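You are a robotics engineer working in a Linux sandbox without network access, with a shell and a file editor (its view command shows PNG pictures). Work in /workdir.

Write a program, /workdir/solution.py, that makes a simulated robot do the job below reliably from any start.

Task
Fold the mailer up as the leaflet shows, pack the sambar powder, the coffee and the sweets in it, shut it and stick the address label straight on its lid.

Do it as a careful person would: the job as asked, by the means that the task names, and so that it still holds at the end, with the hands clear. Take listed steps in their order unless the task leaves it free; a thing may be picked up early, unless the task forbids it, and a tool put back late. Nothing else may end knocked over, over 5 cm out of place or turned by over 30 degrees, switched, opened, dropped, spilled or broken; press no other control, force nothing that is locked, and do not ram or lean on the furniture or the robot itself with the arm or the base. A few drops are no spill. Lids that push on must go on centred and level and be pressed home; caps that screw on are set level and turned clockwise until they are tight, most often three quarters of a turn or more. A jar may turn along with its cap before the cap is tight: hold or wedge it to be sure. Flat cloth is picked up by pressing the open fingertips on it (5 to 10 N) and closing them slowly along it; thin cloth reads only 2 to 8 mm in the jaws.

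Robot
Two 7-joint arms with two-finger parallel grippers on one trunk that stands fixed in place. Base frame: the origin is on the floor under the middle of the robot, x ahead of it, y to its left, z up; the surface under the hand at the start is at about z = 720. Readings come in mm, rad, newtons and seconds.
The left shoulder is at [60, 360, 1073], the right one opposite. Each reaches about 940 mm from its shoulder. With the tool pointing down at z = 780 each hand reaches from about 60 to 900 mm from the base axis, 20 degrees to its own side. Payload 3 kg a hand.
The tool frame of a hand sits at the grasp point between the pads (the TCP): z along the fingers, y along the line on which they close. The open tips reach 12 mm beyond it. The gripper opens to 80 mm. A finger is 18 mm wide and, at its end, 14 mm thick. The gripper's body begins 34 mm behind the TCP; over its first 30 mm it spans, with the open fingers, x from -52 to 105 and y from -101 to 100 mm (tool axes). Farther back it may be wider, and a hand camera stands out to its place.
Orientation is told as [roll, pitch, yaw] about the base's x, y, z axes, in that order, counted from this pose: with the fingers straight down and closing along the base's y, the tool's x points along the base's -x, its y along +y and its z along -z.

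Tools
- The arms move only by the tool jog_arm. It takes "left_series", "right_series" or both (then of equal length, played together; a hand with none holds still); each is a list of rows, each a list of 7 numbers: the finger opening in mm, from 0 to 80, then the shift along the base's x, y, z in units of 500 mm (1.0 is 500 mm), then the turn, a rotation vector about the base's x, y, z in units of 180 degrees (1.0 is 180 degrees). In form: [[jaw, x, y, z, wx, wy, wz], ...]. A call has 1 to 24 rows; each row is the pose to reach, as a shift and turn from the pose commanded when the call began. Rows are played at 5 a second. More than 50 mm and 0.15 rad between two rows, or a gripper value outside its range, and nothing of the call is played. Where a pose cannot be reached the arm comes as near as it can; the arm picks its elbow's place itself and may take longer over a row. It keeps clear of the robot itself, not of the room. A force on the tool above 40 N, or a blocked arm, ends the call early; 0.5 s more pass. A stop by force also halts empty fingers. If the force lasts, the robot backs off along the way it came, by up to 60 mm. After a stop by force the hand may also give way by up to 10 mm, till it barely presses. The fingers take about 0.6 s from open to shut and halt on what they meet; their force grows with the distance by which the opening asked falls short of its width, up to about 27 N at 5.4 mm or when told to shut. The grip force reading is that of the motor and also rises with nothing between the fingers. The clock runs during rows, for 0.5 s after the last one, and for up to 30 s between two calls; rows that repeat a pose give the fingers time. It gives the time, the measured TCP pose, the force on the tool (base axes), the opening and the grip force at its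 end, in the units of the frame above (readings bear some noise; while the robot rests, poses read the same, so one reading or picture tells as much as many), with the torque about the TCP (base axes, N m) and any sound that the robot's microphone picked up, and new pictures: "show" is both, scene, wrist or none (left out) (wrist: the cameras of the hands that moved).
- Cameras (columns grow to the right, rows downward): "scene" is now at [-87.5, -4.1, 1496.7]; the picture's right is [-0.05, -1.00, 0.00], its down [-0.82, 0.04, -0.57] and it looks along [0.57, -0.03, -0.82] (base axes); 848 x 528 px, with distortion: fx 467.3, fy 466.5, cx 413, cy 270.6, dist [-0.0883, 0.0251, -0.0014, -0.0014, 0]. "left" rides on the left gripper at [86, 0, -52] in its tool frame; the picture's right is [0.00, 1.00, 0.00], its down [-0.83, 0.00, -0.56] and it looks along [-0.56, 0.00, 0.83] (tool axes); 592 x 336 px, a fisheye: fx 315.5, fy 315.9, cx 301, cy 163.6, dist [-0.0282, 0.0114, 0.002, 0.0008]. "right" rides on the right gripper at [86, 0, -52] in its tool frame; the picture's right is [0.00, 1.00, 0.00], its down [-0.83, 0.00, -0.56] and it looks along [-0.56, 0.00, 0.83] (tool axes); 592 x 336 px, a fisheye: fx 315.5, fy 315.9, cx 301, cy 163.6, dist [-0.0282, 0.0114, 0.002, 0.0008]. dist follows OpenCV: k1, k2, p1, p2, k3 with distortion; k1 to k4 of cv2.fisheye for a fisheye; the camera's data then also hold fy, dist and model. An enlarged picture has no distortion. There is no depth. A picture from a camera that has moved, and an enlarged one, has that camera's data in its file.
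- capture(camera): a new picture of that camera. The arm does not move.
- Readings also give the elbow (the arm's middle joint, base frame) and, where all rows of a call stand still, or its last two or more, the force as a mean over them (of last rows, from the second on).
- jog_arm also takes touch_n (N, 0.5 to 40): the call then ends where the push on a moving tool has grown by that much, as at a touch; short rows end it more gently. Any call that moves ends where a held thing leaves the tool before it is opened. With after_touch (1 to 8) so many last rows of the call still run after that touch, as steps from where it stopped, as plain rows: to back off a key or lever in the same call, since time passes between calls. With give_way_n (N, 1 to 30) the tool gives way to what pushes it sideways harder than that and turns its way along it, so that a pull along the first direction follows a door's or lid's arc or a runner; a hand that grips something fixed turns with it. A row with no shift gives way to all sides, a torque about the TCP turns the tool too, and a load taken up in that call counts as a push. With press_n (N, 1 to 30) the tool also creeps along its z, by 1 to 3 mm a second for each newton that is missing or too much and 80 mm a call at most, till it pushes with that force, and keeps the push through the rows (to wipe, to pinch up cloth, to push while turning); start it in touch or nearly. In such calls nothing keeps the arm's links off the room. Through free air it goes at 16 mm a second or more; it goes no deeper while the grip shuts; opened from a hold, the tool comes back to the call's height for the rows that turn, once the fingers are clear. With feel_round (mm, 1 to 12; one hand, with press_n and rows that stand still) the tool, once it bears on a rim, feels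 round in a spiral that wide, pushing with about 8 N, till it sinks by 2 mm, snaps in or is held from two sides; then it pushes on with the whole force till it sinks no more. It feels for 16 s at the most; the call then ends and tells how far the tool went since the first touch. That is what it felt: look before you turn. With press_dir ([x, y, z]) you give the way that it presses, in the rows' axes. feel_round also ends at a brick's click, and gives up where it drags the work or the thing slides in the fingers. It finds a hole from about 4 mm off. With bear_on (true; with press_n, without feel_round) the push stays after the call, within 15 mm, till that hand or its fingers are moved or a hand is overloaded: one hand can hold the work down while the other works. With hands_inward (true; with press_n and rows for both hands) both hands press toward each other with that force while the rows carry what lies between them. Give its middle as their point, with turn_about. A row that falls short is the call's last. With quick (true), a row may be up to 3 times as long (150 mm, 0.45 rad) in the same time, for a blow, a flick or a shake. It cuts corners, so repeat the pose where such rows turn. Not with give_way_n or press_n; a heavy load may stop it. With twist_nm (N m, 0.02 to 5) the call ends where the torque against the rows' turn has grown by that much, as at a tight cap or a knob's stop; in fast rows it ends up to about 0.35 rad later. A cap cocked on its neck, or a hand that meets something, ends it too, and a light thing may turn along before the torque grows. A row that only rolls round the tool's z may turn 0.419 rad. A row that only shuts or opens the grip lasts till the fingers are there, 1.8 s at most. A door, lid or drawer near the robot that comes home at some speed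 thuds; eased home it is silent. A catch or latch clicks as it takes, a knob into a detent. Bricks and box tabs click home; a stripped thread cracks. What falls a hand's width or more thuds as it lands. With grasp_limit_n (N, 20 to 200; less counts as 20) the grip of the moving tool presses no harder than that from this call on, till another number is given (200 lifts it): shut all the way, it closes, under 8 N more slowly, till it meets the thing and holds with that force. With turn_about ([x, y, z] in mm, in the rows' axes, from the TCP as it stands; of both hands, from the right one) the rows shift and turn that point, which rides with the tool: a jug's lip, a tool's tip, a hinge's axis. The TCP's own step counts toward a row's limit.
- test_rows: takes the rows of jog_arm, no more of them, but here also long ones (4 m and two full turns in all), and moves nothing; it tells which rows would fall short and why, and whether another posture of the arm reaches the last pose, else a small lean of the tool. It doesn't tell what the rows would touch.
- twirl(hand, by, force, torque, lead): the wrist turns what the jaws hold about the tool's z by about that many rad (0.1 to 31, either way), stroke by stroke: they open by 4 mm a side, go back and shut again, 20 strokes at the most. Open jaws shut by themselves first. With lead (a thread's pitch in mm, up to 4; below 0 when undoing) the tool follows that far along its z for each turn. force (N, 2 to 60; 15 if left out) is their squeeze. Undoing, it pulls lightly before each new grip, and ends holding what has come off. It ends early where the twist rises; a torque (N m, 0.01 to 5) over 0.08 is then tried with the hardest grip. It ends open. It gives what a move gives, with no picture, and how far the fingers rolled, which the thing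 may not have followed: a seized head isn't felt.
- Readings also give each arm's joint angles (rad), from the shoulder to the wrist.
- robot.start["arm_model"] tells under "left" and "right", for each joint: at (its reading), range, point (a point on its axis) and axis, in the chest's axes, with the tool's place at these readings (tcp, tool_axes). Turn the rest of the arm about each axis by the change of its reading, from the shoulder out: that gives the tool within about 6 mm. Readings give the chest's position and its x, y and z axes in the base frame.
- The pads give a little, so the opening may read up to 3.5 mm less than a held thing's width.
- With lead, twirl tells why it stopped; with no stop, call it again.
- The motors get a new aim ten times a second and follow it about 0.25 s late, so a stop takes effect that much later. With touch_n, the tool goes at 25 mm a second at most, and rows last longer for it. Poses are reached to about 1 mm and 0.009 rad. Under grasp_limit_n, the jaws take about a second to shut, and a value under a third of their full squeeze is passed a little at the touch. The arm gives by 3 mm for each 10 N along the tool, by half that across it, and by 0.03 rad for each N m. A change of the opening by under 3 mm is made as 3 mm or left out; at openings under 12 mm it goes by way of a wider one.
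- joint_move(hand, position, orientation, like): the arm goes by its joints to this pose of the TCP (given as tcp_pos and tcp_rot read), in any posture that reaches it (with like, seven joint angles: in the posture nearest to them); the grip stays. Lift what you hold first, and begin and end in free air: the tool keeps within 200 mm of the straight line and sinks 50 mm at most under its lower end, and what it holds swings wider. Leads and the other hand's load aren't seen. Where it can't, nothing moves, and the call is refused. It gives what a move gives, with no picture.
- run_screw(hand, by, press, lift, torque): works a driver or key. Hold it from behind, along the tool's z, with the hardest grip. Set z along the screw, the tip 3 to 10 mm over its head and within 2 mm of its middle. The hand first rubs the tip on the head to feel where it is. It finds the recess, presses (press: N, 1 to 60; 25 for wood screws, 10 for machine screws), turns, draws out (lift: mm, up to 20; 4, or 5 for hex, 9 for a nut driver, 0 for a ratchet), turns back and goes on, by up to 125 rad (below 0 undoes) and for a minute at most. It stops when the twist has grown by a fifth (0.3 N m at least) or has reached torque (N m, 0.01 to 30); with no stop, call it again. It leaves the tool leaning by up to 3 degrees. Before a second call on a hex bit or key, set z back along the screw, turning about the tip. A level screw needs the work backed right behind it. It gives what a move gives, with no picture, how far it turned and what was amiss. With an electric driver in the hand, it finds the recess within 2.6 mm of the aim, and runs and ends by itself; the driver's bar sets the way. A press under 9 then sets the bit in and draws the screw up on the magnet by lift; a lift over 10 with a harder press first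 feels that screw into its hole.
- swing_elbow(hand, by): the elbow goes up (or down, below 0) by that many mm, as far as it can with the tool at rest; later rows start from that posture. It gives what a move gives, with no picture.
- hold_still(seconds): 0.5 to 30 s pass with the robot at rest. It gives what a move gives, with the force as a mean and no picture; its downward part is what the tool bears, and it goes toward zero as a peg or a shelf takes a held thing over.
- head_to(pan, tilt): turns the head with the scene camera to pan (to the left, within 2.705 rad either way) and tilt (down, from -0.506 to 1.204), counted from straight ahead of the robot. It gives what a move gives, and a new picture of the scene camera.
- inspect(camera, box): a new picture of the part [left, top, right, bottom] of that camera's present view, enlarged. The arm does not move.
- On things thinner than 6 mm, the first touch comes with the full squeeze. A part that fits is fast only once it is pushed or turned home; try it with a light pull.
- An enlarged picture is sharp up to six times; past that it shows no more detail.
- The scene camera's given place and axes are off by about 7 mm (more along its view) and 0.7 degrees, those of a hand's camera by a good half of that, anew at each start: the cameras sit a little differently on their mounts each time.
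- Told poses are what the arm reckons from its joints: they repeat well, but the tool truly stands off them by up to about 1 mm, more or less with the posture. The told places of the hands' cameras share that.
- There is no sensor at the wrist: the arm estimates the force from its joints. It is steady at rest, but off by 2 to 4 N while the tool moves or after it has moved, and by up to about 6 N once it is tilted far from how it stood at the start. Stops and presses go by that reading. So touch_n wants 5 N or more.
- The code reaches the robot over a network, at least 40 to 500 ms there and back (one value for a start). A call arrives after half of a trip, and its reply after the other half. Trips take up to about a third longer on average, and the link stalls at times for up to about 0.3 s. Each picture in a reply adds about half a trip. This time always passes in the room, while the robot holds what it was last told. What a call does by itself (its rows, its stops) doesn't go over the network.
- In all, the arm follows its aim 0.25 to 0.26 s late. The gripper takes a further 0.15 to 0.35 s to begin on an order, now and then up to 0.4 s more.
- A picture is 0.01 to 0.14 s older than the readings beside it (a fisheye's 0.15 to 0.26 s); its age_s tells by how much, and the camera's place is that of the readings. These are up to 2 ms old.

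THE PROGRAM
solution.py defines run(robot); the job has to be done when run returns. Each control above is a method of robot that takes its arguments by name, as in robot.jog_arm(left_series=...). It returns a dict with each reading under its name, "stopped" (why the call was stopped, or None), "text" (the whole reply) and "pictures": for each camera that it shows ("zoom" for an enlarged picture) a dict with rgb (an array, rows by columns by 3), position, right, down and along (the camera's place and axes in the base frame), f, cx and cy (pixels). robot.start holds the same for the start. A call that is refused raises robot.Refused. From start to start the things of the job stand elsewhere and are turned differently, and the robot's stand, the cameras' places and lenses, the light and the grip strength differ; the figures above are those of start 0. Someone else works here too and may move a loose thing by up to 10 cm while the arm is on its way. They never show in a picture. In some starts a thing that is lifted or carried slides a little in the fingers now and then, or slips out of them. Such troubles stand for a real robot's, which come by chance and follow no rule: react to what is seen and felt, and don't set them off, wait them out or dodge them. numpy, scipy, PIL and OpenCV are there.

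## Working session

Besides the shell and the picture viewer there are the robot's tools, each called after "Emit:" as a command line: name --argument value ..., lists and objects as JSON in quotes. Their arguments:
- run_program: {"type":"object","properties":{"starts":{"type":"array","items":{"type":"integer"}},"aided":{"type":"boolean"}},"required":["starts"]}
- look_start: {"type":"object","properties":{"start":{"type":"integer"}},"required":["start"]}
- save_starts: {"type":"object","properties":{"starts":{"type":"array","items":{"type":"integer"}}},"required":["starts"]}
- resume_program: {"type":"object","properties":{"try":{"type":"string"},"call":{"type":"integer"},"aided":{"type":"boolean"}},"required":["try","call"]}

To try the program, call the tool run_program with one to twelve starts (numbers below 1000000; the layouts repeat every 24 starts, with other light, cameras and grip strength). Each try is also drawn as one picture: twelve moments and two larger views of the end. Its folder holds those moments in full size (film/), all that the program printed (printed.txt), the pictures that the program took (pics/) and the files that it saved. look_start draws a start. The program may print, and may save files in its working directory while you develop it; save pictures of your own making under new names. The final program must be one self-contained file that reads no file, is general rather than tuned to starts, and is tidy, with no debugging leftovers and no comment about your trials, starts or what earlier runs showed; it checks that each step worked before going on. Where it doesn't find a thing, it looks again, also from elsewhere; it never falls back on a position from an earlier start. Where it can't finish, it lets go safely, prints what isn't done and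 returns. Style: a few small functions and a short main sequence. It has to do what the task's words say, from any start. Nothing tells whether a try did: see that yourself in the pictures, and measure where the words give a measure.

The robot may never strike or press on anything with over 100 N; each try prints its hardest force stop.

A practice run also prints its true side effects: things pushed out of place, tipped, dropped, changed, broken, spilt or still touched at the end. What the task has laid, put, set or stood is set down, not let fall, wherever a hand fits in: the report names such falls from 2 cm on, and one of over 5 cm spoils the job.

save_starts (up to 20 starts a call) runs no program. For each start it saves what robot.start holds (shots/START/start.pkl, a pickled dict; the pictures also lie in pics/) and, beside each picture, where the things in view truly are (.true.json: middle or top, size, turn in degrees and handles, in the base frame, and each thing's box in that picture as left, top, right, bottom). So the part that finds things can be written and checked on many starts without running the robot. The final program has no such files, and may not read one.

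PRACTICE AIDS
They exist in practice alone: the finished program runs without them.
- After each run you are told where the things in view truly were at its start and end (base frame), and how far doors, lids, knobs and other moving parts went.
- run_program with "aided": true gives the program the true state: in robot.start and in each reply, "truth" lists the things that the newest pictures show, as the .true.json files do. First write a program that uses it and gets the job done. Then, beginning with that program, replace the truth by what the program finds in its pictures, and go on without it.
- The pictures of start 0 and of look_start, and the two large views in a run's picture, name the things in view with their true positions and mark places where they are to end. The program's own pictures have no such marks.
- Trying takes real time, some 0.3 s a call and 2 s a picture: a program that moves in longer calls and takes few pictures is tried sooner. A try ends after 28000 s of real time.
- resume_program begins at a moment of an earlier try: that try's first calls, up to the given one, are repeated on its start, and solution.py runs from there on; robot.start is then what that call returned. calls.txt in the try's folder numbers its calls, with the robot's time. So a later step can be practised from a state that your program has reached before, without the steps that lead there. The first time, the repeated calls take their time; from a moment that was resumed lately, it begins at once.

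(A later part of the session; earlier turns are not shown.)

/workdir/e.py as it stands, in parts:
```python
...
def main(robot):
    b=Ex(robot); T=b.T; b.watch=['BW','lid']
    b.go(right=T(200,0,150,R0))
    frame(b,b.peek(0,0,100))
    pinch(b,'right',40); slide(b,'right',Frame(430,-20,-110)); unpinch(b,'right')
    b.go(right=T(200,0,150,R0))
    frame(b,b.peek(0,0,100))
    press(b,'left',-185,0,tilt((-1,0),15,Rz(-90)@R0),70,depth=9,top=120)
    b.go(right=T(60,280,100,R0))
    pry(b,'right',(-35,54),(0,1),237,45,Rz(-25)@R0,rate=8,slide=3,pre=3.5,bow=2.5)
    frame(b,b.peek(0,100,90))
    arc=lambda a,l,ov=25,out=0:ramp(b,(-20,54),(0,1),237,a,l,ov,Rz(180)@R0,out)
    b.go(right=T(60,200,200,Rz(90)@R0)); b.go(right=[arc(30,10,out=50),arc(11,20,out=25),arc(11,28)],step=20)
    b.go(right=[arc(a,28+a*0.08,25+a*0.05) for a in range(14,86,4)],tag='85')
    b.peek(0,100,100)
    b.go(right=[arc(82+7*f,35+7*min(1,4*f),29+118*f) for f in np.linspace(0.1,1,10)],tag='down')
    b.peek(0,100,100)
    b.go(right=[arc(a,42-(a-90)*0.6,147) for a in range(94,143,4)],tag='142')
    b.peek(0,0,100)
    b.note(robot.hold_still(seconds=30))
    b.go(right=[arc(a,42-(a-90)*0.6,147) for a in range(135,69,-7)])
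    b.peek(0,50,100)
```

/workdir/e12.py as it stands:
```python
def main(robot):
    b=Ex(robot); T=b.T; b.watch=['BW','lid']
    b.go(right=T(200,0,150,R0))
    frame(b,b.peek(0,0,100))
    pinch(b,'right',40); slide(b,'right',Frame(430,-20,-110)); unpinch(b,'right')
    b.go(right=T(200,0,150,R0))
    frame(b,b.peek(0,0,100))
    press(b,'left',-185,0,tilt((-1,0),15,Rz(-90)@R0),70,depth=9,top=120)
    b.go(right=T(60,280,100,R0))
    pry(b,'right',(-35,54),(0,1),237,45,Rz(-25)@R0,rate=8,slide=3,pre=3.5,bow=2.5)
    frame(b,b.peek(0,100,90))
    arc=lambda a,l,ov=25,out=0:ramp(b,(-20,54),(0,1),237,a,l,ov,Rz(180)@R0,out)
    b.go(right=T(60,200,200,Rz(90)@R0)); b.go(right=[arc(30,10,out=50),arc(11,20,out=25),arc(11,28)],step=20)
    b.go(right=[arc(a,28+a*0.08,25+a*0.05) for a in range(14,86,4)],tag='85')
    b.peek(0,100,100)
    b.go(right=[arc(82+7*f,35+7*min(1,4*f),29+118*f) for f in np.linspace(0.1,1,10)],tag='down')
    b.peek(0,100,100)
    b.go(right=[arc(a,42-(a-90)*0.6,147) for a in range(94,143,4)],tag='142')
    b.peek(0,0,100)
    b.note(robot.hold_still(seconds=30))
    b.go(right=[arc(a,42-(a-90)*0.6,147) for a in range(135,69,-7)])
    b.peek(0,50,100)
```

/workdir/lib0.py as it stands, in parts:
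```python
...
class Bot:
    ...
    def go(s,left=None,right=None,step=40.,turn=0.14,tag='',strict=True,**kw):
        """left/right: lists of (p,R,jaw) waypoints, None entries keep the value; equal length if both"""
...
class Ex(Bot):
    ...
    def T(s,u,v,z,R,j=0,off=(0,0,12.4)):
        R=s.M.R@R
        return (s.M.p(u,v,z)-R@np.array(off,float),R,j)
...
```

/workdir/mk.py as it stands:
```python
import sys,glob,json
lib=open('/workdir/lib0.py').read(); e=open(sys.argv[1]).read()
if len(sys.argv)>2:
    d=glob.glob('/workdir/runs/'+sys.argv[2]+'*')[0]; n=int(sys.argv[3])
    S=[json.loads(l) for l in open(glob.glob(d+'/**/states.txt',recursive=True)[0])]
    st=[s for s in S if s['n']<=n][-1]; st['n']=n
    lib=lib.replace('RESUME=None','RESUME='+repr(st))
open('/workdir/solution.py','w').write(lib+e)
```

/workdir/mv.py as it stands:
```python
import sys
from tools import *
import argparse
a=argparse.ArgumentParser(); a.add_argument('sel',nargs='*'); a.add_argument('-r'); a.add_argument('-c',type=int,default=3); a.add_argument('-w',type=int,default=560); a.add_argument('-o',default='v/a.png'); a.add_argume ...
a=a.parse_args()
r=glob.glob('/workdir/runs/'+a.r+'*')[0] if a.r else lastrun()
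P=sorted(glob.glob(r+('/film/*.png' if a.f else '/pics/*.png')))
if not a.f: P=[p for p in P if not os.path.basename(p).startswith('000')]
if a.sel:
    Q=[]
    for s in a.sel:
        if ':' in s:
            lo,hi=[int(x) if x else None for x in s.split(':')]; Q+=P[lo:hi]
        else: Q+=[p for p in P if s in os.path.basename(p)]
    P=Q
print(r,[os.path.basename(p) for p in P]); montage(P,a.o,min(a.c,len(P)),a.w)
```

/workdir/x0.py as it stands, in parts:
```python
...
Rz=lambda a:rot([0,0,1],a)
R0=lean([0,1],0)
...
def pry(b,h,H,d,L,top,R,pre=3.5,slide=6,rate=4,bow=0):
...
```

Emit:
resume_program --try "024_start5" --call 35 --aided true

```text
start 5: the program ran to its end; ended at 192 s after 35 calls; force stops 0; side effects: parcel left inner is still touched; picture: runs/027_start5/film.png
truly, at the start (base frame, mm): mailer middle [489.0, -22.0, 721.0], turned -83.0 degrees; sambar powder middle [494.0, 397.0, 738.0], turned -135.0 degrees; mailer inside top [493.0, -22.0, 723.0], turned -83.0 degrees; coffee middle [558.0, 342.0, 738.0], turned -131.0 degrees; sweets middle [623.0, 287.0, 738.0], turned -127.0 degrees; address label middle [505.0, -467.0, 795.0], turned -46.0 degrees; mailer left inner wall middle [464.0, 179.0, 721.0], turned to 0.0 degrees (shut 90.0, open 0.0); mailer left wall top middle [468.0, 142.0, 721.0], turned to 0.0 degrees (shut 90.0, open 0.0); parcel goods board middle [558.0, 342.0, 724.0], turned -131.0 degrees; mailer left outer wall middle [473.0, 105.0, 721.0], turned to -0.0 degrees (shut 90.0, open 0.0); mailer left front ear middle [389.0, 80.0, 721.0], turned to -0.0 degrees (shut 90.0, open 0.0); mailer left back ear middle [561.0, 102.0, 721.0], turned to 0.0 degrees (shut 90.0, open 0.0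); mailer right lid wing middle [677.0, -107.0, 721.0], turned to 0.0 degrees (shut 90.0, open 0.0); mailer right back ear middle [590.0, -124.0, 721.0], turned to 0.0 degrees (shut 90.0, open 0.0); mailer right inner wall middle [515.0, -224.0, 721.0], turned to 0.0 degrees (shut 90.0, open 0.0); mailer right wall top middle [510.0, -187.0, 721.0], turned to 0.0 degrees (shut 90.0, open 0.0)
truly, at the end (base frame, mm): mailer middle [428.0, -19.0, 722.0], turned -110.0 degrees; sambar powder middle [494.0, 397.0, 738.0], turned -135.0 degrees; mailer inside top [432.0, -21.0, 724.0], turned -110.0 degrees; coffee middle [558.0, 342.0, 738.0], turned -131.0 degrees; sweets middle [623.0, 287.0, 738.0], turned -127.0 degrees; address label middle [505.0, -467.0, 795.0], turned -46.0 degrees; mailer left inner wall middle [498.0, 171.0, 721.0], turned to 0.4 degrees (shut 90.0, open 0.0); mailer left wall top middle [485.0, 136.0, 721.0], turned to 0.3 degrees (shut 90.0, open 0.0); mailer left outer wall middle [472.0, 101.0, 722.0], turned to -0.7 degrees (shut 90.0, open 0.0); mailer back wall middle [511.0, -50.0, 722.0], turned to -0.8 degrees (shut 90.0, open 0.0); mailer left front ear middle [412.0, 108.0, 755.0], turned to -1.1 degrees (shut 90.0, open 0.0); mailer left back ear middle [549.0, 57.0, 722.0], turned to 1.1 degrees (shut 90.0, open 0.0); mailer lid middle [593.0, -80.0, 725.0], turned to 4.8 degrees (shut 90.0, open 0.0); mailer left lid wing middle [630.0, 21.0, 725.0], turned to 0.2 degrees (shut 90.0, open 0.0); mailer right back ear middle [471.0, -156.0, 722.0], turned to 0.3 degrees (shut 90.0, open 0.0); mailer front wall middle [373.0, 1.0, 756.0], turned to 82.5 degrees (shut 90.0, open 0.0)
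truly, parts that move: mailer left inner wall turns from 90 (shut) to 0 (open) degrees: 0 at the start, 0 to 0.8 on the way, 0.4 at the end; mailer left wall top turns from 90 (shut) to 0 (open) degrees: 0 at the start, -0.3 to 0.4 on the way, 0.3 at the end; mailer left outer wall turns from 90 (shut) to 0 (open) degrees: -0 at the start, -1.2 to 0.4 on the way, -0.7 at the end; mailer left front ear turns from 90 (shut) to 0 (open) degrees: -0 at the start, -7.5 to -0 on the way, -1.1 at the end; mailer left back ear turns from 90 (shut) to 0 (open) degrees: 0 at the start, 0 to 1.1 on the way, 1.1 at the end; mailer right lid wing turns from 90 (shut) to 0 (open) degrees: 0 at the start, 0 to 0.3 on the way, 0.2 at the end; mailer right back ear turns from 90 (shut) to 0 (open) degrees: 0 at the start, 0 to 0.3 on the way, 0.3 at the end; mailer right inner wall turns from 90 (shut) to 0 (open) degrees: 0 at the start, 0 to 0 on the way, -0 at the end
```

```bash
cd /workdir && ./lg | cut -c1-270 | tail -22;  python3 mv.py -w 400 -c 3 -- -6:
```

```text
   [37] truth: RFE=-1, mailer [418.0, -21.0, 722.0] yaw -90.0 tilt 0
   [38] truth: RFE=-1, mailer [418.0, -21.0, 722.0] yaw -90.0 tilt 0
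[41] pinched: t=102.3 |l p(-258 52 163) e(0.5 -0.1 0.5) F(-1.0 0.6 -0.8) g0.0 |r p(40 -55 54) e(-0.3 -0.2 0.1) F(1.0 -0.2 0.4) g2.7
[42] slid: t=104.1 |l p(-256 -50 163) e(0.5 0.1 0.5) F(-1.3 0.1 -0.7) g0.0 |r p(40 -55 55) e(-0.4 -0.2 0.4) F(1.2 1.1 0.3) g2.7
   [46] truth: LFE=-1, RFE=-1, mailer [428.0, -20.0, 722.0] yaw -110.0 tilt 0
[49] press: t=119.8 |l p(-188 0 17) e(0.1 0.2 8.8) F(1.9 -6.9 25.2) g69.9 |r p(199 2 163) e(-0.3 -0.3 0.4) F(1.0 -1.0 0.0) g0.0
[54] preload: t=128.8 |l p(-188 0 17) e(-0.2 0.3 8.8) F(1.3 -6.7 24.8) g69.9 |r p(-42 304 13) e(1.4 3.4 1.0) F(0.8 7.4 -0.5) g0.0
[56] lifted: t=134.7 |l p(-188 0 17) e(-0.2 0.4 8.8) F(1.5 -5.5 23.5) g69.9 |r p(-43 229 176) e(0.3 -0.1 0.1) F(0.5 -0.5 -0.3) g0.0
   [57] truth: FW=82, LBE=1, LFE=-1, LIW=1, LOW=-1, lid=5, mailer [427.0, -19.0, 723.0] yaw -110.0 tilt 0
   [59] truth: BW=-1, FW=82, LBE=1, LFE=-1, LIW=1, LOW=-1, mailer [427.0, -19.0, 723.0] yaw -110.0 tilt 0
[62] 85: t=151.0 |l p(-188 2 17) e(-0.2 0.5 8.8) F(1.0 -5.8 24.3) g69.9 |r p(-21 99 212) e(-0.6 0.3 -0.2) F(0.6 -0.4 0.2) g0.0
   [63] truth: BW=-1, FW=82, LBE=1, LFE=-1, LOW=-1, lid=5, mailer [428.0, -19.0, 723.0] yaw -110.0 tilt 0
[64] down: t=153.9 |l p(-188 2 17) e(-0.2 0.5 8.8) F(1.2 -5.9 24.9) g69.9 |r p(-20 72 94) e(0.1 0.2 -0.2) F(0.8 0.4 1.0) g0.0
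   [65] truth: BW=-1, FW=82, LBE=1, LFE=-1, LOW=-1, lid=5, mailer [428.0, -19.0, 723.0] yaw -110.0 tilt 0
[66] 142: t=157.4 |l p(-188 2 17) e(-0.3 0.6 8.8) F(1.1 -4.9 23.1) g69.9 |r p(-21 -4 69) e(-0.5 0.7 0.7) F(-0.8 -1.0 -1.7) g0.0
   [67] truth: BW=-1, FW=82, LBE=1, LFE=-1, LOW=-1, RFE=-1, mailer [428.0, -19.0, 722.0] yaw -110.0 tilt 0
   [70] truth: BW=-1, FW=82, LBE=1, LFE=-1, LOW=-1, lid=5, mailer [428.0, -19.0, 722.0] yaw -110.0 tilt 0
/workdir/runs/027_start5 ['074_zoom.png', '077_zoom.png', '082_zoom.png', '085_zoom.png', '087_zoom.png', '091_zoom.png']
```

```bash
cd /workdir && python3 - <<'EOF'
s=open('e12.py').read()
a=s.index("    b.go(right=T(200,0,150,R0))"); c=s.index("    b.go(right=T(60,280,100,R0))")
s=s[:a]+s[c:]
s=s.replace("pry(b,'right',(-35,54),(0,1),237,45,Rz(-25)@R0,rate=8,slide=3,pre=3.5,bow=2.5)","pry(b,'right',(-35,122),(0,1),169,40,Rz(-25)@R0,rate=6,slide=3,pre=3.5,bow=0.5)")
s=s.replace("arc(11,20,out=25),arc(11,28)","arc(8,20,out=25),arc(8,28)").replace("range(14,86,4)","range(10,86,4)")
open('e12.py','w').write(s)
EOF
cat x0.py e12.py > e.py; python3 mk.py e.py 027 49
```

```text
(no output)
```

Emit:
resume_program --try "027_start5" --call 49 --aided true

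```text
start 5: the program ran to its end; ended at 190 s after 21 calls; force stops 0; side effects: parcel lid is still touched; parcel left inner is still touched; picture: runs/028_start5/film.png
truly, at the start (base frame, mm): mailer middle [489.0, -22.0, 721.0], turned -83.0 degrees; sambar powder middle [494.0, 397.0, 738.0], turned -135.0 degrees; mailer inside top [493.0, -22.0, 723.0], turned -83.0 degrees; coffee middle [558.0, 342.0, 738.0], turned -131.0 degrees; sweets middle [623.0, 287.0, 738.0], turned -127.0 degrees; address label middle [505.0, -467.0, 795.0], turned -46.0 degrees; mailer left inner wall middle [464.0, 179.0, 721.0], turned to 0.0 degrees (shut 90.0, open 0.0); mailer left wall top middle [468.0, 142.0, 721.0], turned to 0.0 degrees (shut 90.0, open 0.0); parcel goods board middle [558.0, 342.0, 724.0], turned -131.0 degrees; mailer left outer wall middle [473.0, 105.0, 721.0], turned to -0.0 degrees (shut 90.0, open 0.0); mailer left front ear middle [389.0, 80.0, 721.0], turned to -0.0 degrees (shut 90.0, open 0.0); mailer left back ear middle [561.0, 102.0, 721.0], turned to 0.0 degrees (shut 90.0, open 0.0); mailer right lid wing middle [677.0, -107.0, 721.0], turned to 0.0 degrees (shut 90.0, open 0.0); mailer right back ear middle [590.0, -124.0, 721.0], turned to 0.0 degrees (shut 90.0, open 0.0); mailer right inner wall middle [515.0, -224.0, 721.0], turned to 0.0 degrees (shut 90.0, open 0.0); mailer right wall top middle [510.0, -187.0, 721.0], turned to 0.0 degrees (shut 90.0, open 0.0)
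truly, at the end (base frame, mm): mailer middle [427.0, -19.0, 722.0], turned -110.0 degrees; sambar powder middle [494.0, 397.0, 738.0], turned -135.0 degrees; mailer inside top [431.0, -20.0, 723.0], turned -110.0 degrees; coffee middle [558.0, 342.0, 738.0], turned -131.0 degrees; sweets middle [623.0, 287.0, 738.0], turned -127.0 degrees; address label middle [505.0, -467.0, 795.0], turned -46.0 degrees; mailer left inner wall middle [498.0, 171.0, 721.0], turned to 0.3 degrees (shut 90.0, open 0.0); mailer left wall top middle [485.0, 136.0, 721.0], turned to -0.3 degrees (shut 90.0, open 0.0); mailer lid middle [504.0, -48.0, 803.0], turned to 90.4 degrees (shut 90.0, open 0.0); mailer left outer wall middle [472.0, 101.0, 722.0], turned to 0.0 degrees (shut 90.0, open 0.0); mailer back wall middle [505.0, -48.0, 741.0], turned to 33.7 degrees (shut 90.0, open 0.0); mailer left lid wing middle [542.0, 53.0, 803.0], turned to 0.0 degrees (shut 90.0, open 0.0); mailer tuck flap middle [463.0, -32.0, 874.0], turned to -5.5 degrees (shut 90.0, open 0.0); mailer left front ear middle [403.0, 111.0, 752.0], turned to -1.1 degrees (shut 90.0, open 0.0); mailer left back ear middle [543.0, 59.0, 740.0], turned to 0.9 degrees (shut 90.0, open 0.0); mailer right lid wing middle [467.0, -148.0, 803.0], turned to 0.2 degrees (shut 90.0, open 0.0)
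truly, parts that move: mailer left inner wall turns from 90 (shut) to 0 (open) degrees: 0 at the start, 0 to 0.6 on the way, 0.3 at the end; mailer left wall top turns from 90 (shut) to 0 (open) degrees: 0 at the start, -0.3 to 0.2 on the way, -0.3 at the end; mailer left outer wall turns from 90 (shut) to 0 (open) degrees: -0 at the start, -0.7 to 0.8 on the way, 0 at the end; mailer left front ear turns from 90 (shut) to 0 (open) degrees: -0 at the start, -1.2 to -0 on the way, -1.1 at the end; mailer left back ear turns from 90 (shut) to 0 (open) degrees: 0 at the start, 0 to 0.9 on the way, 0.9 at the end; mailer right lid wing turns from 90 (shut) to 0 (open) degrees: 0 at the start, 0 to 0.3 on the way, 0.2 at the end; mailer right back ear turns from 90 (shut) to 0 (open) degrees: 0 at the start, 0 to 0.3 on the way, 0.3 at the end; mailer right inner wall turns from 90 (shut) to 0 (open) degrees: 0 at the start, 0 to 0 on the way, -0 at the end
```

```bash
cd /workdir && ./lg | cut -c1-270 | tail -22;  python3 mv.py -w 400 -c 3 -- -6:
```

```text
[54] preload: t=128.9 |l p(-188 0 17) e(0.3 0.3 8.9) F(1.4 -6.7 24.9) g69.9 |r p(-42 303 13) e(1.5 3.2 1.0) F(1.7 8.7 -0.9) g0.0
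[55] lifted: t=133.4 |l p(-188 0 17) e(0.1 0.3 8.9) F(1.0 -6.3 24.5) g69.9 |r p(-43 263 122) e(0.8 2.9 2.8) F(3.6 5.3 3.1) g0.0
   [56] truth: FW=82, LBE=1, LFE=-1, LOW=1, lid=36, tuck=10, mailer [427.0, -19.0, 723.0] yaw -110.0 tilt 1
   [57] truth: FW=82, LBE=1, LFE=-1, LOW=1, lid=36, tuck=10, mailer [427.0, -19.0, 723.0] yaw -110.0 tilt 1
   [59] truth: FW=82, LBE=1, LFE=-1, LOW=-1, lid=10, tuck=1, mailer [427.0, -19.0, 722.0] yaw -110.0 tilt 0
[62] 85: t=148.9 |l p(-187 2 17) e(0.1 0.4 8.9) F(1.2 -5.7 23.6) g69.9 |r p(-21 99 213) e(-0.5 -0.1 0.7) F(-0.2 2.0 -1.8) g0.0
   [63] truth: BW=56, LBE=1, LFE=-1, lid=36, tuck=4, mailer [427.0, -19.0, 722.0] yaw -110.0 tilt 0
[64] down: t=151.8 |l p(-188 2 17) e(0.1 0.5 8.9) F(0.7 -6.0 24.0) g69.9 |r p(-20 72 95) e(-0.0 -0.1 0.3) F(1.8 0.8 0.8) g0.0
   [65] truth: BW=26, LBE=1, LFE=-1, lid=110, tuck=1, mailer [427.0, -19.0, 722.0] yaw -110.0 tilt 0
[66] 142: t=155.3 |l p(-188 2 17) e(0.1 0.5 8.9) F(1.3 -5.8 24.5) g69.9 |r p(-21 -4 72) e(-0.9 0.5 3.9) F(1.4 2.5 7.3) g0.0
   [67] truth: BW=69, FW=60, LBE=1, LFE=-1, lid=118, tuck=-16, mailer [427.0, -19.0, 721.0] yaw -110.0 tilt 0
   [70] truth: BW=34, LBE=1, LFE=-1, lid=90, tuck=-6, mailer [427.0, -19.0, 722.0] yaw -110.0 tilt 0
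/workdir/runs/028_start5 ['076_zoom.png', '078_zoom.png', '083_zoom.png', '085_zoom.png', '088_zoom.png', '092_zoom.png']
```

```bash
cd /workdir; ls; cat lib0.py; cat x0.py
```

```text
e.py
e1.py
e10.py
e11.py
e12.py
e2.py
e3.py
e4.py
e5.py
e6.py
e7.py
e8.py
e9.py
lg
lib0.py
log.txt
mk.py
mv.py
pics
runs
shots
solution.py
start0
tools.py
top.py
v
x0.py
import numpy as np, json, cv2
from scipy.spatial.transform import Rotation as Rot
RESUME=None
LOG=open('log.txt','w')
def log(*a):
    print(*a,file=LOG,flush=True)
DOWN=np.diag([-1.,1.,-1.])
def unit(a):
    a=np.asarray(a,float); return a/np.linalg.norm(a)
def axes(z,x):
    z=unit(z); x=np.asarray(x,float); x=unit(x-z*(x@z)); return np.column_stack([x,np.cross(z,x),z])
def rot(axis,deg): return Rot.from_rotvec(unit(axis)*np.radians(deg)).as_matrix()
def split(h,p,R):
    """swing vector and twist (unwrapped into the wrist's range) of a tool orientation"""
    z=R[:,2]; c=np.cross([0,0,-1.],z); n=np.linalg.norm(c)
    sw=c/n*np.arctan2(n,-z[2]) if n>1e-9 else np.zeros(3)
    Q=Rot.from_rotvec(-sw).as_matrix()@R@DOWN
    sg=1 if h=='left' else -1
    w=p-207*z
    mid=np.arctan2(w[1]-360*sg,w[0]-60)-sg*np.pi/4
    return np.r_[sw,(np.arctan2(Q[1,0],Q[0,0])-mid+np.pi)%(2*np.pi)-np.pi+mid]
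def join(a): return (Rot.from_rotvec(a[:3])*Rot.from_rotvec([0,0,a[3]])).as_matrix()@DOWN
class Frame:
    def __init__(s,x,y,yaw,z=720.):
        s.o=np.array([x,y,z],float); s.yaw=yaw; s.R=rot([0,0,1],yaw)
    def p(s,*q): return s.o+s.R@np.array(q if len(q)==3 else q[0],float)
    def inv(s,p): return s.R.T@(np.asarray(p,float)-s.o)
class Bot:
    def __init__(s,robot):
        s.r=robot; s.last=robot.start; s.cmd={}; s.n=0; s.M=None; s.verbose=True; s.parts={}
        for h in('left','right'):
            s.sync(h); s.cmd[h][2]=float(np.clip(s.last[h+'_finger_gap'],0,80))
        s.states={}
        if RESUME:
            s.n=RESUME['n']
            for h in('left','right'): s.cmd[h]=[np.array(RESUME[h][0]),np.array(RESUME[h][1]),RESUME[h][2]]
            if RESUME.get('M'): s.M=Frame(*RESUME['M'])
    def save(s):
        st={h:[s.cmd[h][0].tolist(),s.cmd[h][1].tolist(),float(s.cmd[h][2])] for h in s.cmd}
        st['n']=s.n; st['M']=[s.M.o[0],s.M.o[1],s.M.yaw] if s.M else None
        st['q']={h:list(s.last[h+'_joint angles']) for h in s.cmd}; st['elbow']={h:list(s.last[h+'_elbow']) for h in s.cmd}
        with open('states.txt','a') as f: print(json.dumps(st),file=f)
    def pose(s,h):
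        return np.array(s.last[h+'_tcp_pos'],float),Rot.from_euler('xyz',s.last[h+'_tcp_rot']).as_matrix()@DOWN
    def sync(s,h):
        p,R=s.pose(h); j=s.cmd[h][2] if h in s.cmd else 80; s.cmd[h]=[p,R,j]
    def note(s,r):
        s.n+=1
        if 'left_tcp_pos' in r: s.last=r
        for t in r.get('truth') or []: s.parts[t['name']]=t
        return r
    def rep(s,tag,hands=('left','right')):
        o=f"[{s.n}] {tag}: t={s.last['t']}"
        for h in hands:
            p,R=s.pose(h); f=np.array(s.last[h+'_force'])
            e=p-s.cmd[h][0]
            if s.M: p=s.M.inv(p); f=s.M.R.T@f; e=s.M.R.T@e
            ea=np.degrees(Rot.from_matrix(R@s.cmd[h][1].T).magnitude())
            fm=lambda a,n=0:' '.join(f'{x:.{n}f}' for x in a)
            o+=f" |{h[0]} p({fm(p)}) e({fm(e,1)}) F({fm(f,1)}) g{s.last[h+'_finger_gap']:.1f}"
        if s.last.get('stopped'): o+=' STOP '+str(s.last['stopped']).split(';')[0].replace('stopped in ','').replace('the force on the tool ','')[:90]
        std=('stopped in','stops so far','t:','left_','right_','left joints','right joints','chest','head')
        extra=[l for l in s.last['text'].split('\n') if not l.startswith(std)]
        if extra: o+=' || '+' / '.join(extra).replace('hand out of reach, approached as far as the arm can','SHORT')[:200]
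        log(o)
    def go(s,left=None,right=None,step=40.,turn=0.14,tag='',strict=True,**kw):
        """left/right: lists of (p,R,jaw) waypoints, None entries keep the value; equal length if both"""
        paths={h:(w if isinstance(w,list) else [w]) for h,w in(('left',left),('right',right)) if w is not None}
        n=max(len(w) for w in paths.values())
        cur={h:list(s.cmd[h]) for h in paths}; rows={h:[] for h in paths}
        for i in range(n):
            tgt={}; k=1; ends={}
            for h,w in paths.items():
                t=list(w[min(i,len(w)-1)])+[None]*3
                t=[cur[h][j] if t[j] is None else t[j] for j in range(3)]; t[0]=np.asarray(t[0],float); tgt[h]=t
                a=Rot.from_matrix(t[1]@cur[h][1].T).magnitude()
                ends[h]=None
                if a>0.8:
                    ends[h]=(split(h,*cur[h][:2]),split(h,*t[:2])); d=ends[h][1]-ends[h][0]
                    a=np.hypot(np.linalg.norm(d[:3]),d[3])*1.0+0.35*min(np.linalg.norm(d[:3]),abs(d[3]))
                k=max(k,int(np.ceil(np.linalg.norm(t[0]-cur[h][0])/step-1e-6)),int(np.ceil(a/turn-1e-6)))
            for h,t in tgt.items():
                rv=Rot.from_matrix(t[1]@cur[h][1].T).as_rotvec()
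                for j in range(1,k+1):
                    f=j/k
                    rows[h].append([cur[h][0]+f*(t[0]-cur[h][0]),Rot.from_rotvec(rv*f).as_matrix()@cur[h][1] if ends[h] is None else join(ends[h][0]*(1-f)+ends[h][1]*f),cur[h][2]+f*(t[2]-cur[h][2])])
                cur[h]=t
        N=len(next(iter(rows.values()))); per=int(np.ceil(N/np.ceil(N/21)))
        show=kw.pop('show',None)
        for a in range(0,N,per):
            args={}
            for h in rows:
                p0,R0,_=s.cmd[h]
                args[h+'_series']=[[float(np.clip(j,0,80)),*map(float,(p-p0)/500),*map(float,Rot.from_matrix(R@R0.T).as_rotvec()/np.pi)] for p,R,j in rows[h][a:a+per]]
            if show and a+per>=N: args['show']=show
            r=s.note(s.r.jog_arm(**args,**kw))
            for h in rows:
                s.cmd[h]=list(rows[h][a:a+per][-1])
            if r['stopped'] or 'out of reach' in r['text']:
                for h in rows: s.sync(h)
                s.save(); break
            s.save()
        if s.verbose and (tag or r["stopped"] or "out of reach" in r["text"]): s.rep(tag)
        if strict and ('out of reach' in r['text'] or 'passed its limit' in str(r['stopped'])):
            s.shot(); raise SystemExit
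        return r
    def zoom(s,P,half=60,cam='scene'):
        if not hasattr(s,'cam'):
            s.cam=s.r.start['pictures'].get('scene') or s.shot()['pictures']['scene']
        pic=s.cam
        d=np.asarray(P,float)-pic['position']; z=d@pic['along']
        c=np.array([pic['f']*(d@pic['right'])/z+pic['cx'],pic['f']*(d@pic['down'])/z+pic['cy']])
        box=[max(0,c[0]-half*1.6),max(0,c[1]-half),min(848,c[0]+half*1.6),min(528,c[1]+half)]
        r=s.note(s.r.inspect(camera=cam,box=[int(b) for b in box])); s.angles(r); return r
    def shot(s,cam='scene'):
        r=s.note(s.r.capture(camera=cam)); s.angles(r); return r
    def angles(s,r):
        s.save()
        T=r.get('truth') or []
        ab=lambda n:''.join(w[0] for w in n.split()[1:]).upper() if len(n.split())>2 and 'tuck' not in n else n.split()[1]
        o=sorted(f"{ab(t['name'])}={t['now']:.0f}" for t in T if 'now' in t and (abs(t['now'])>0.6 or ab(t['name']) in getattr(s,'watch',())))
        o+=[f"{t['name']} {t['centre']} yaw {t['yaw']} tilt {t['tilt']}" for t in T if t['name'] in('mailer',)]
        log(f'   [{s.n}] truth:',', '.join(o))
def truth_frame(r):
    t=[t for t in r['truth'] if t['name']=='mailer'][0]
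    return Frame(t['centre'][0],t['centre'][1],t['yaw'])
class Ex(Bot):
    """experiment helpers in the mailer frame"""
    def T(s,u,v,z,R,j=0,off=(0,0,12.4)):
        R=s.M.R@R
        return (s.M.p(u,v,z)-R@np.array(off,float),R,j)
    def peek(s,u=0,v=0,half=60): return s.zoom(s.M.p(u,v,30),half)

def lean(d,a,roll=0):
    """tool whose top leans by a degrees toward the horizontal direction d, camera on the other side"""
    d=unit([d[0],d[1],0]); t=np.radians(a); up=np.array([0,0,1.])
    return axes(-np.sin(t)*d-np.cos(t)*up,-np.cos(t)*d+np.sin(t)*up)@rot([1,0,0],roll)
def tips(j):
    return np.array([[x,s*(j/2+y),12.4] for x in(-9,9) for s in(-1,1) for y in(0,13.5)])
def low(R,j):
    """tool-frame offset straight below the tip centre, at the height of the lowest tip corner"""
    c=np.array([0,0,12.4]); z=((tips(j)-c)@R.T)[:,2].min()
    return c+R.T@np.array([0,0,z])

def run(robot):
    try: main(robot)
    except SystemExit: print('aborted')
Z=np.array([0,0,1.])
Rz=lambda a:rot([0,0,1],a)
R0=lean([0,1],0)
def tilt(d,a,R=R0):
    """R with its top leaning by a degrees toward the horizontal direction d"""
    return rot([-d[1],d[0],0],a)@R
def corner(R,d,j=0):
    """the tip corner that leads when moving against d"""
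    P=np.array([[x,y*(j/2+13.5),12.4] for x in(-9,9) for y in(-1,1)])
    k=(P@R.T)@np.array([d[0],d[1],0.]); return P[k<k.min()+0.01].mean(0)
def edge(b,H,d,a,r,R,off,j=0,back=0):
    """waypoint with the tool point off on the outer face of a flap hinged at H, turned up by a"""
    t=np.radians(a); d=np.array([d[0],d[1],0.]); e=d*np.cos(t)+Z*np.sin(t); n=d*np.sin(t)-Z*np.cos(t)
    return b.T(*(np.array([H[0],H[1],1.5])+r*e+(1.5+back)*n),R,j,off)
def still(b,h,n=5): return {h:[(None,None,None)]*n}
def press(b,h,u,v,R,j,z=3,depth=6,top=50,slow=4):
    o=low(R,j)
    b.go(**{h:b.T(u,v,z+top,R,j,o)})
    b.go(**{h:b.T(u,v,z+slow,R,j,o)},step=15)
    b.go(**{h:b.T(u,v,z-depth,R,j,o)},step=1.5,tag='press')
def lift(b,h,dz=60):
    b.go(**{h:[(b.cmd[h][0]+[0,0,k],None,None) for k in(4,8,12,dz)]})
def pry(b,h,H,d,L,top,R,pre=3.5,slide=6,rate=4,bow=0):
    E=corner(R,d); H=np.array(H,float); d=np.array(d,float)
    b.go(**{h:edge(b,H,d,0,L+8,R,E,back=-50)})
    b.go(**{h:edge(b,H,d,0,L+8,R,E,back=-3)},step=15)
    b.go(**{h:edge(b,H,d,0,L+8,R,E,back=0.3)},step=1.5)
    b.go(**{h:edge(b,H-d*slide*0.4,d,0,L-pre,R,E,back=0.3)},step=1.5,tag='preload')
    A=np.linspace(0,top,int(np.radians(top)*L/rate)+1)[1:]
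    b.go(**{h:[edge(b,H-d*slide*(0.4+0.6*min(1,a/top*2)),d,a,L-pre-bow*a/top,R,E) for a in A]},tag='lifted')
    if bow: b.peek(0,100,100)
    b.go(**{h:[edge(b,H,d,top,L+k,R,E) for k in(-4,0,4,8,25)]})
def frame(b,r):
    b.M=truth_frame(r); return b.M
def between(A,B,f): 
    d=(B.yaw-A.yaw+180)%360-180
    return Frame(*(A.o+f*(B.o-A.o))[:2],A.yaw+f*d)
def drag(b,goal):
    R=Rz(25)@R0; T=b.T; S={'left':-115,'right':115}
    both=lambda z:{h:T(u,0,z,R) for h,u in S.items()}
    b.go(**both(200)); b.go(**both(8),step=25); b.go(**both(-1),step=1.5,tag='down')
    A=b.M; n=int(max(np.linalg.norm(goal.o-A.o)/10,abs(goal.yaw-A.yaw)/3))+1; W={'left':[],'right':[]}
    for k in range(1,n+1):
        b.M=between(A,goal,k/n)
        for h,w in both(-1).items(): W[h].append(w)
    b.go(**W,tag='dragged')
    b.go(**{h:[both(z)[h] for z in(3,7,12,40)] for h in S})
def pinch(b,h,u,R=None):
    R=Rz(90 if h=='right' else -90)@R0 if R is None else R
    b.go(**{h:b.T(u,-58,120,R,50)}); b.go(**{h:b.T(u,-56,42,R,50)},step=15)
    b.go(**{h:[b.T(u,-55,42,R,j) for j in(30,15,0,0,0)]},tag='pinched')
def slide(b,h,goal):
    A=b.M; p,R,j=b.cmd[h]; p=A.inv(p); R=A.R.T@R
    n=int(max(np.linalg.norm(goal.o-A.o)/15,abs(goal.yaw-A.yaw)/4))+1; W=[]
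    for k in range(1,n+1):
        b.M=between(A,goal,k/n); W.append((b.M.p(p),b.M.R@R,j))
    b.go(**{h:W},tag='slid')
def unpinch(b,h):
    b.go(**{h:[(None,None,j) for j in(20,45,45,45)]}); b.go(**{h:(b.cmd[h][0]+[0,0,80],None,None)})
def sweep(b,h,H,d,L,a0,top,ln,hold=30):
    E=corner(R0,d)
    arc=lambda a,r=L-18:edge(b,H,d,a,r,tilt(d,ln(a)),E)
    k=np.degrees(18/L)
    b.go(**{h:[arc(max(a0-k,8),L+25),arc(max(a0-k,8),L+4)]},step=20)
    st=min(5,np.degrees(12/L))
    b.go(**{h:[arc(a0-k+2*k*f,L+4-22*f) for f in np.linspace(0.15,1,7)]+[arc(a) for a in np.arange(a0+k+st,top-4,st)]+[arc(top-3),arc(top)]},tag='swept')
    b.peek(0,0,100)
    b.note(b.r.hold_still(seconds=hold))
    b.go(**{h:[arc(a) for a in np.arange(top-5,64,-7)]})
def finger_pts(up,j=0):
    return np.array([[x,y*(j/2+13.5+0.31*k),12.4-k] for x in(-9,9) for y in(-1,1) for k in(0,up)])
def peg(b,H,d,a,r,R,up=0,j=0,back=0):
    """waypoint at which the fingers, up to `up` mm from their tips, touch the flap's outer face"""
    t=np.radians(a); n=np.array([d[0],d[1],0.])*np.sin(t)-Z*np.cos(t); c=np.array([0,0,12.4])
    return edge(b,H,d,a,r,R,c,j,back-((finger_pts(up,j)-c)@R.T@n).min())
def ramp(b,H,d,L,a,ln,ov,R=R0,out=0):
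    """fingers leaning ln outward carry the flap's end at angle a, their tips ov mm down from it"""
    d3=np.array([d[0],d[1],0.]); R=tilt(d,ln,R); t=np.radians(max(a,90-ln))
    p,R,j=edge(b,H,d,a,L,R,corner(tilt(d,-ln,R),d))
    return p+b.M.R@(d3*out-ov*(d3*np.cos(t)+Z*np.sin(t))),R,j
```

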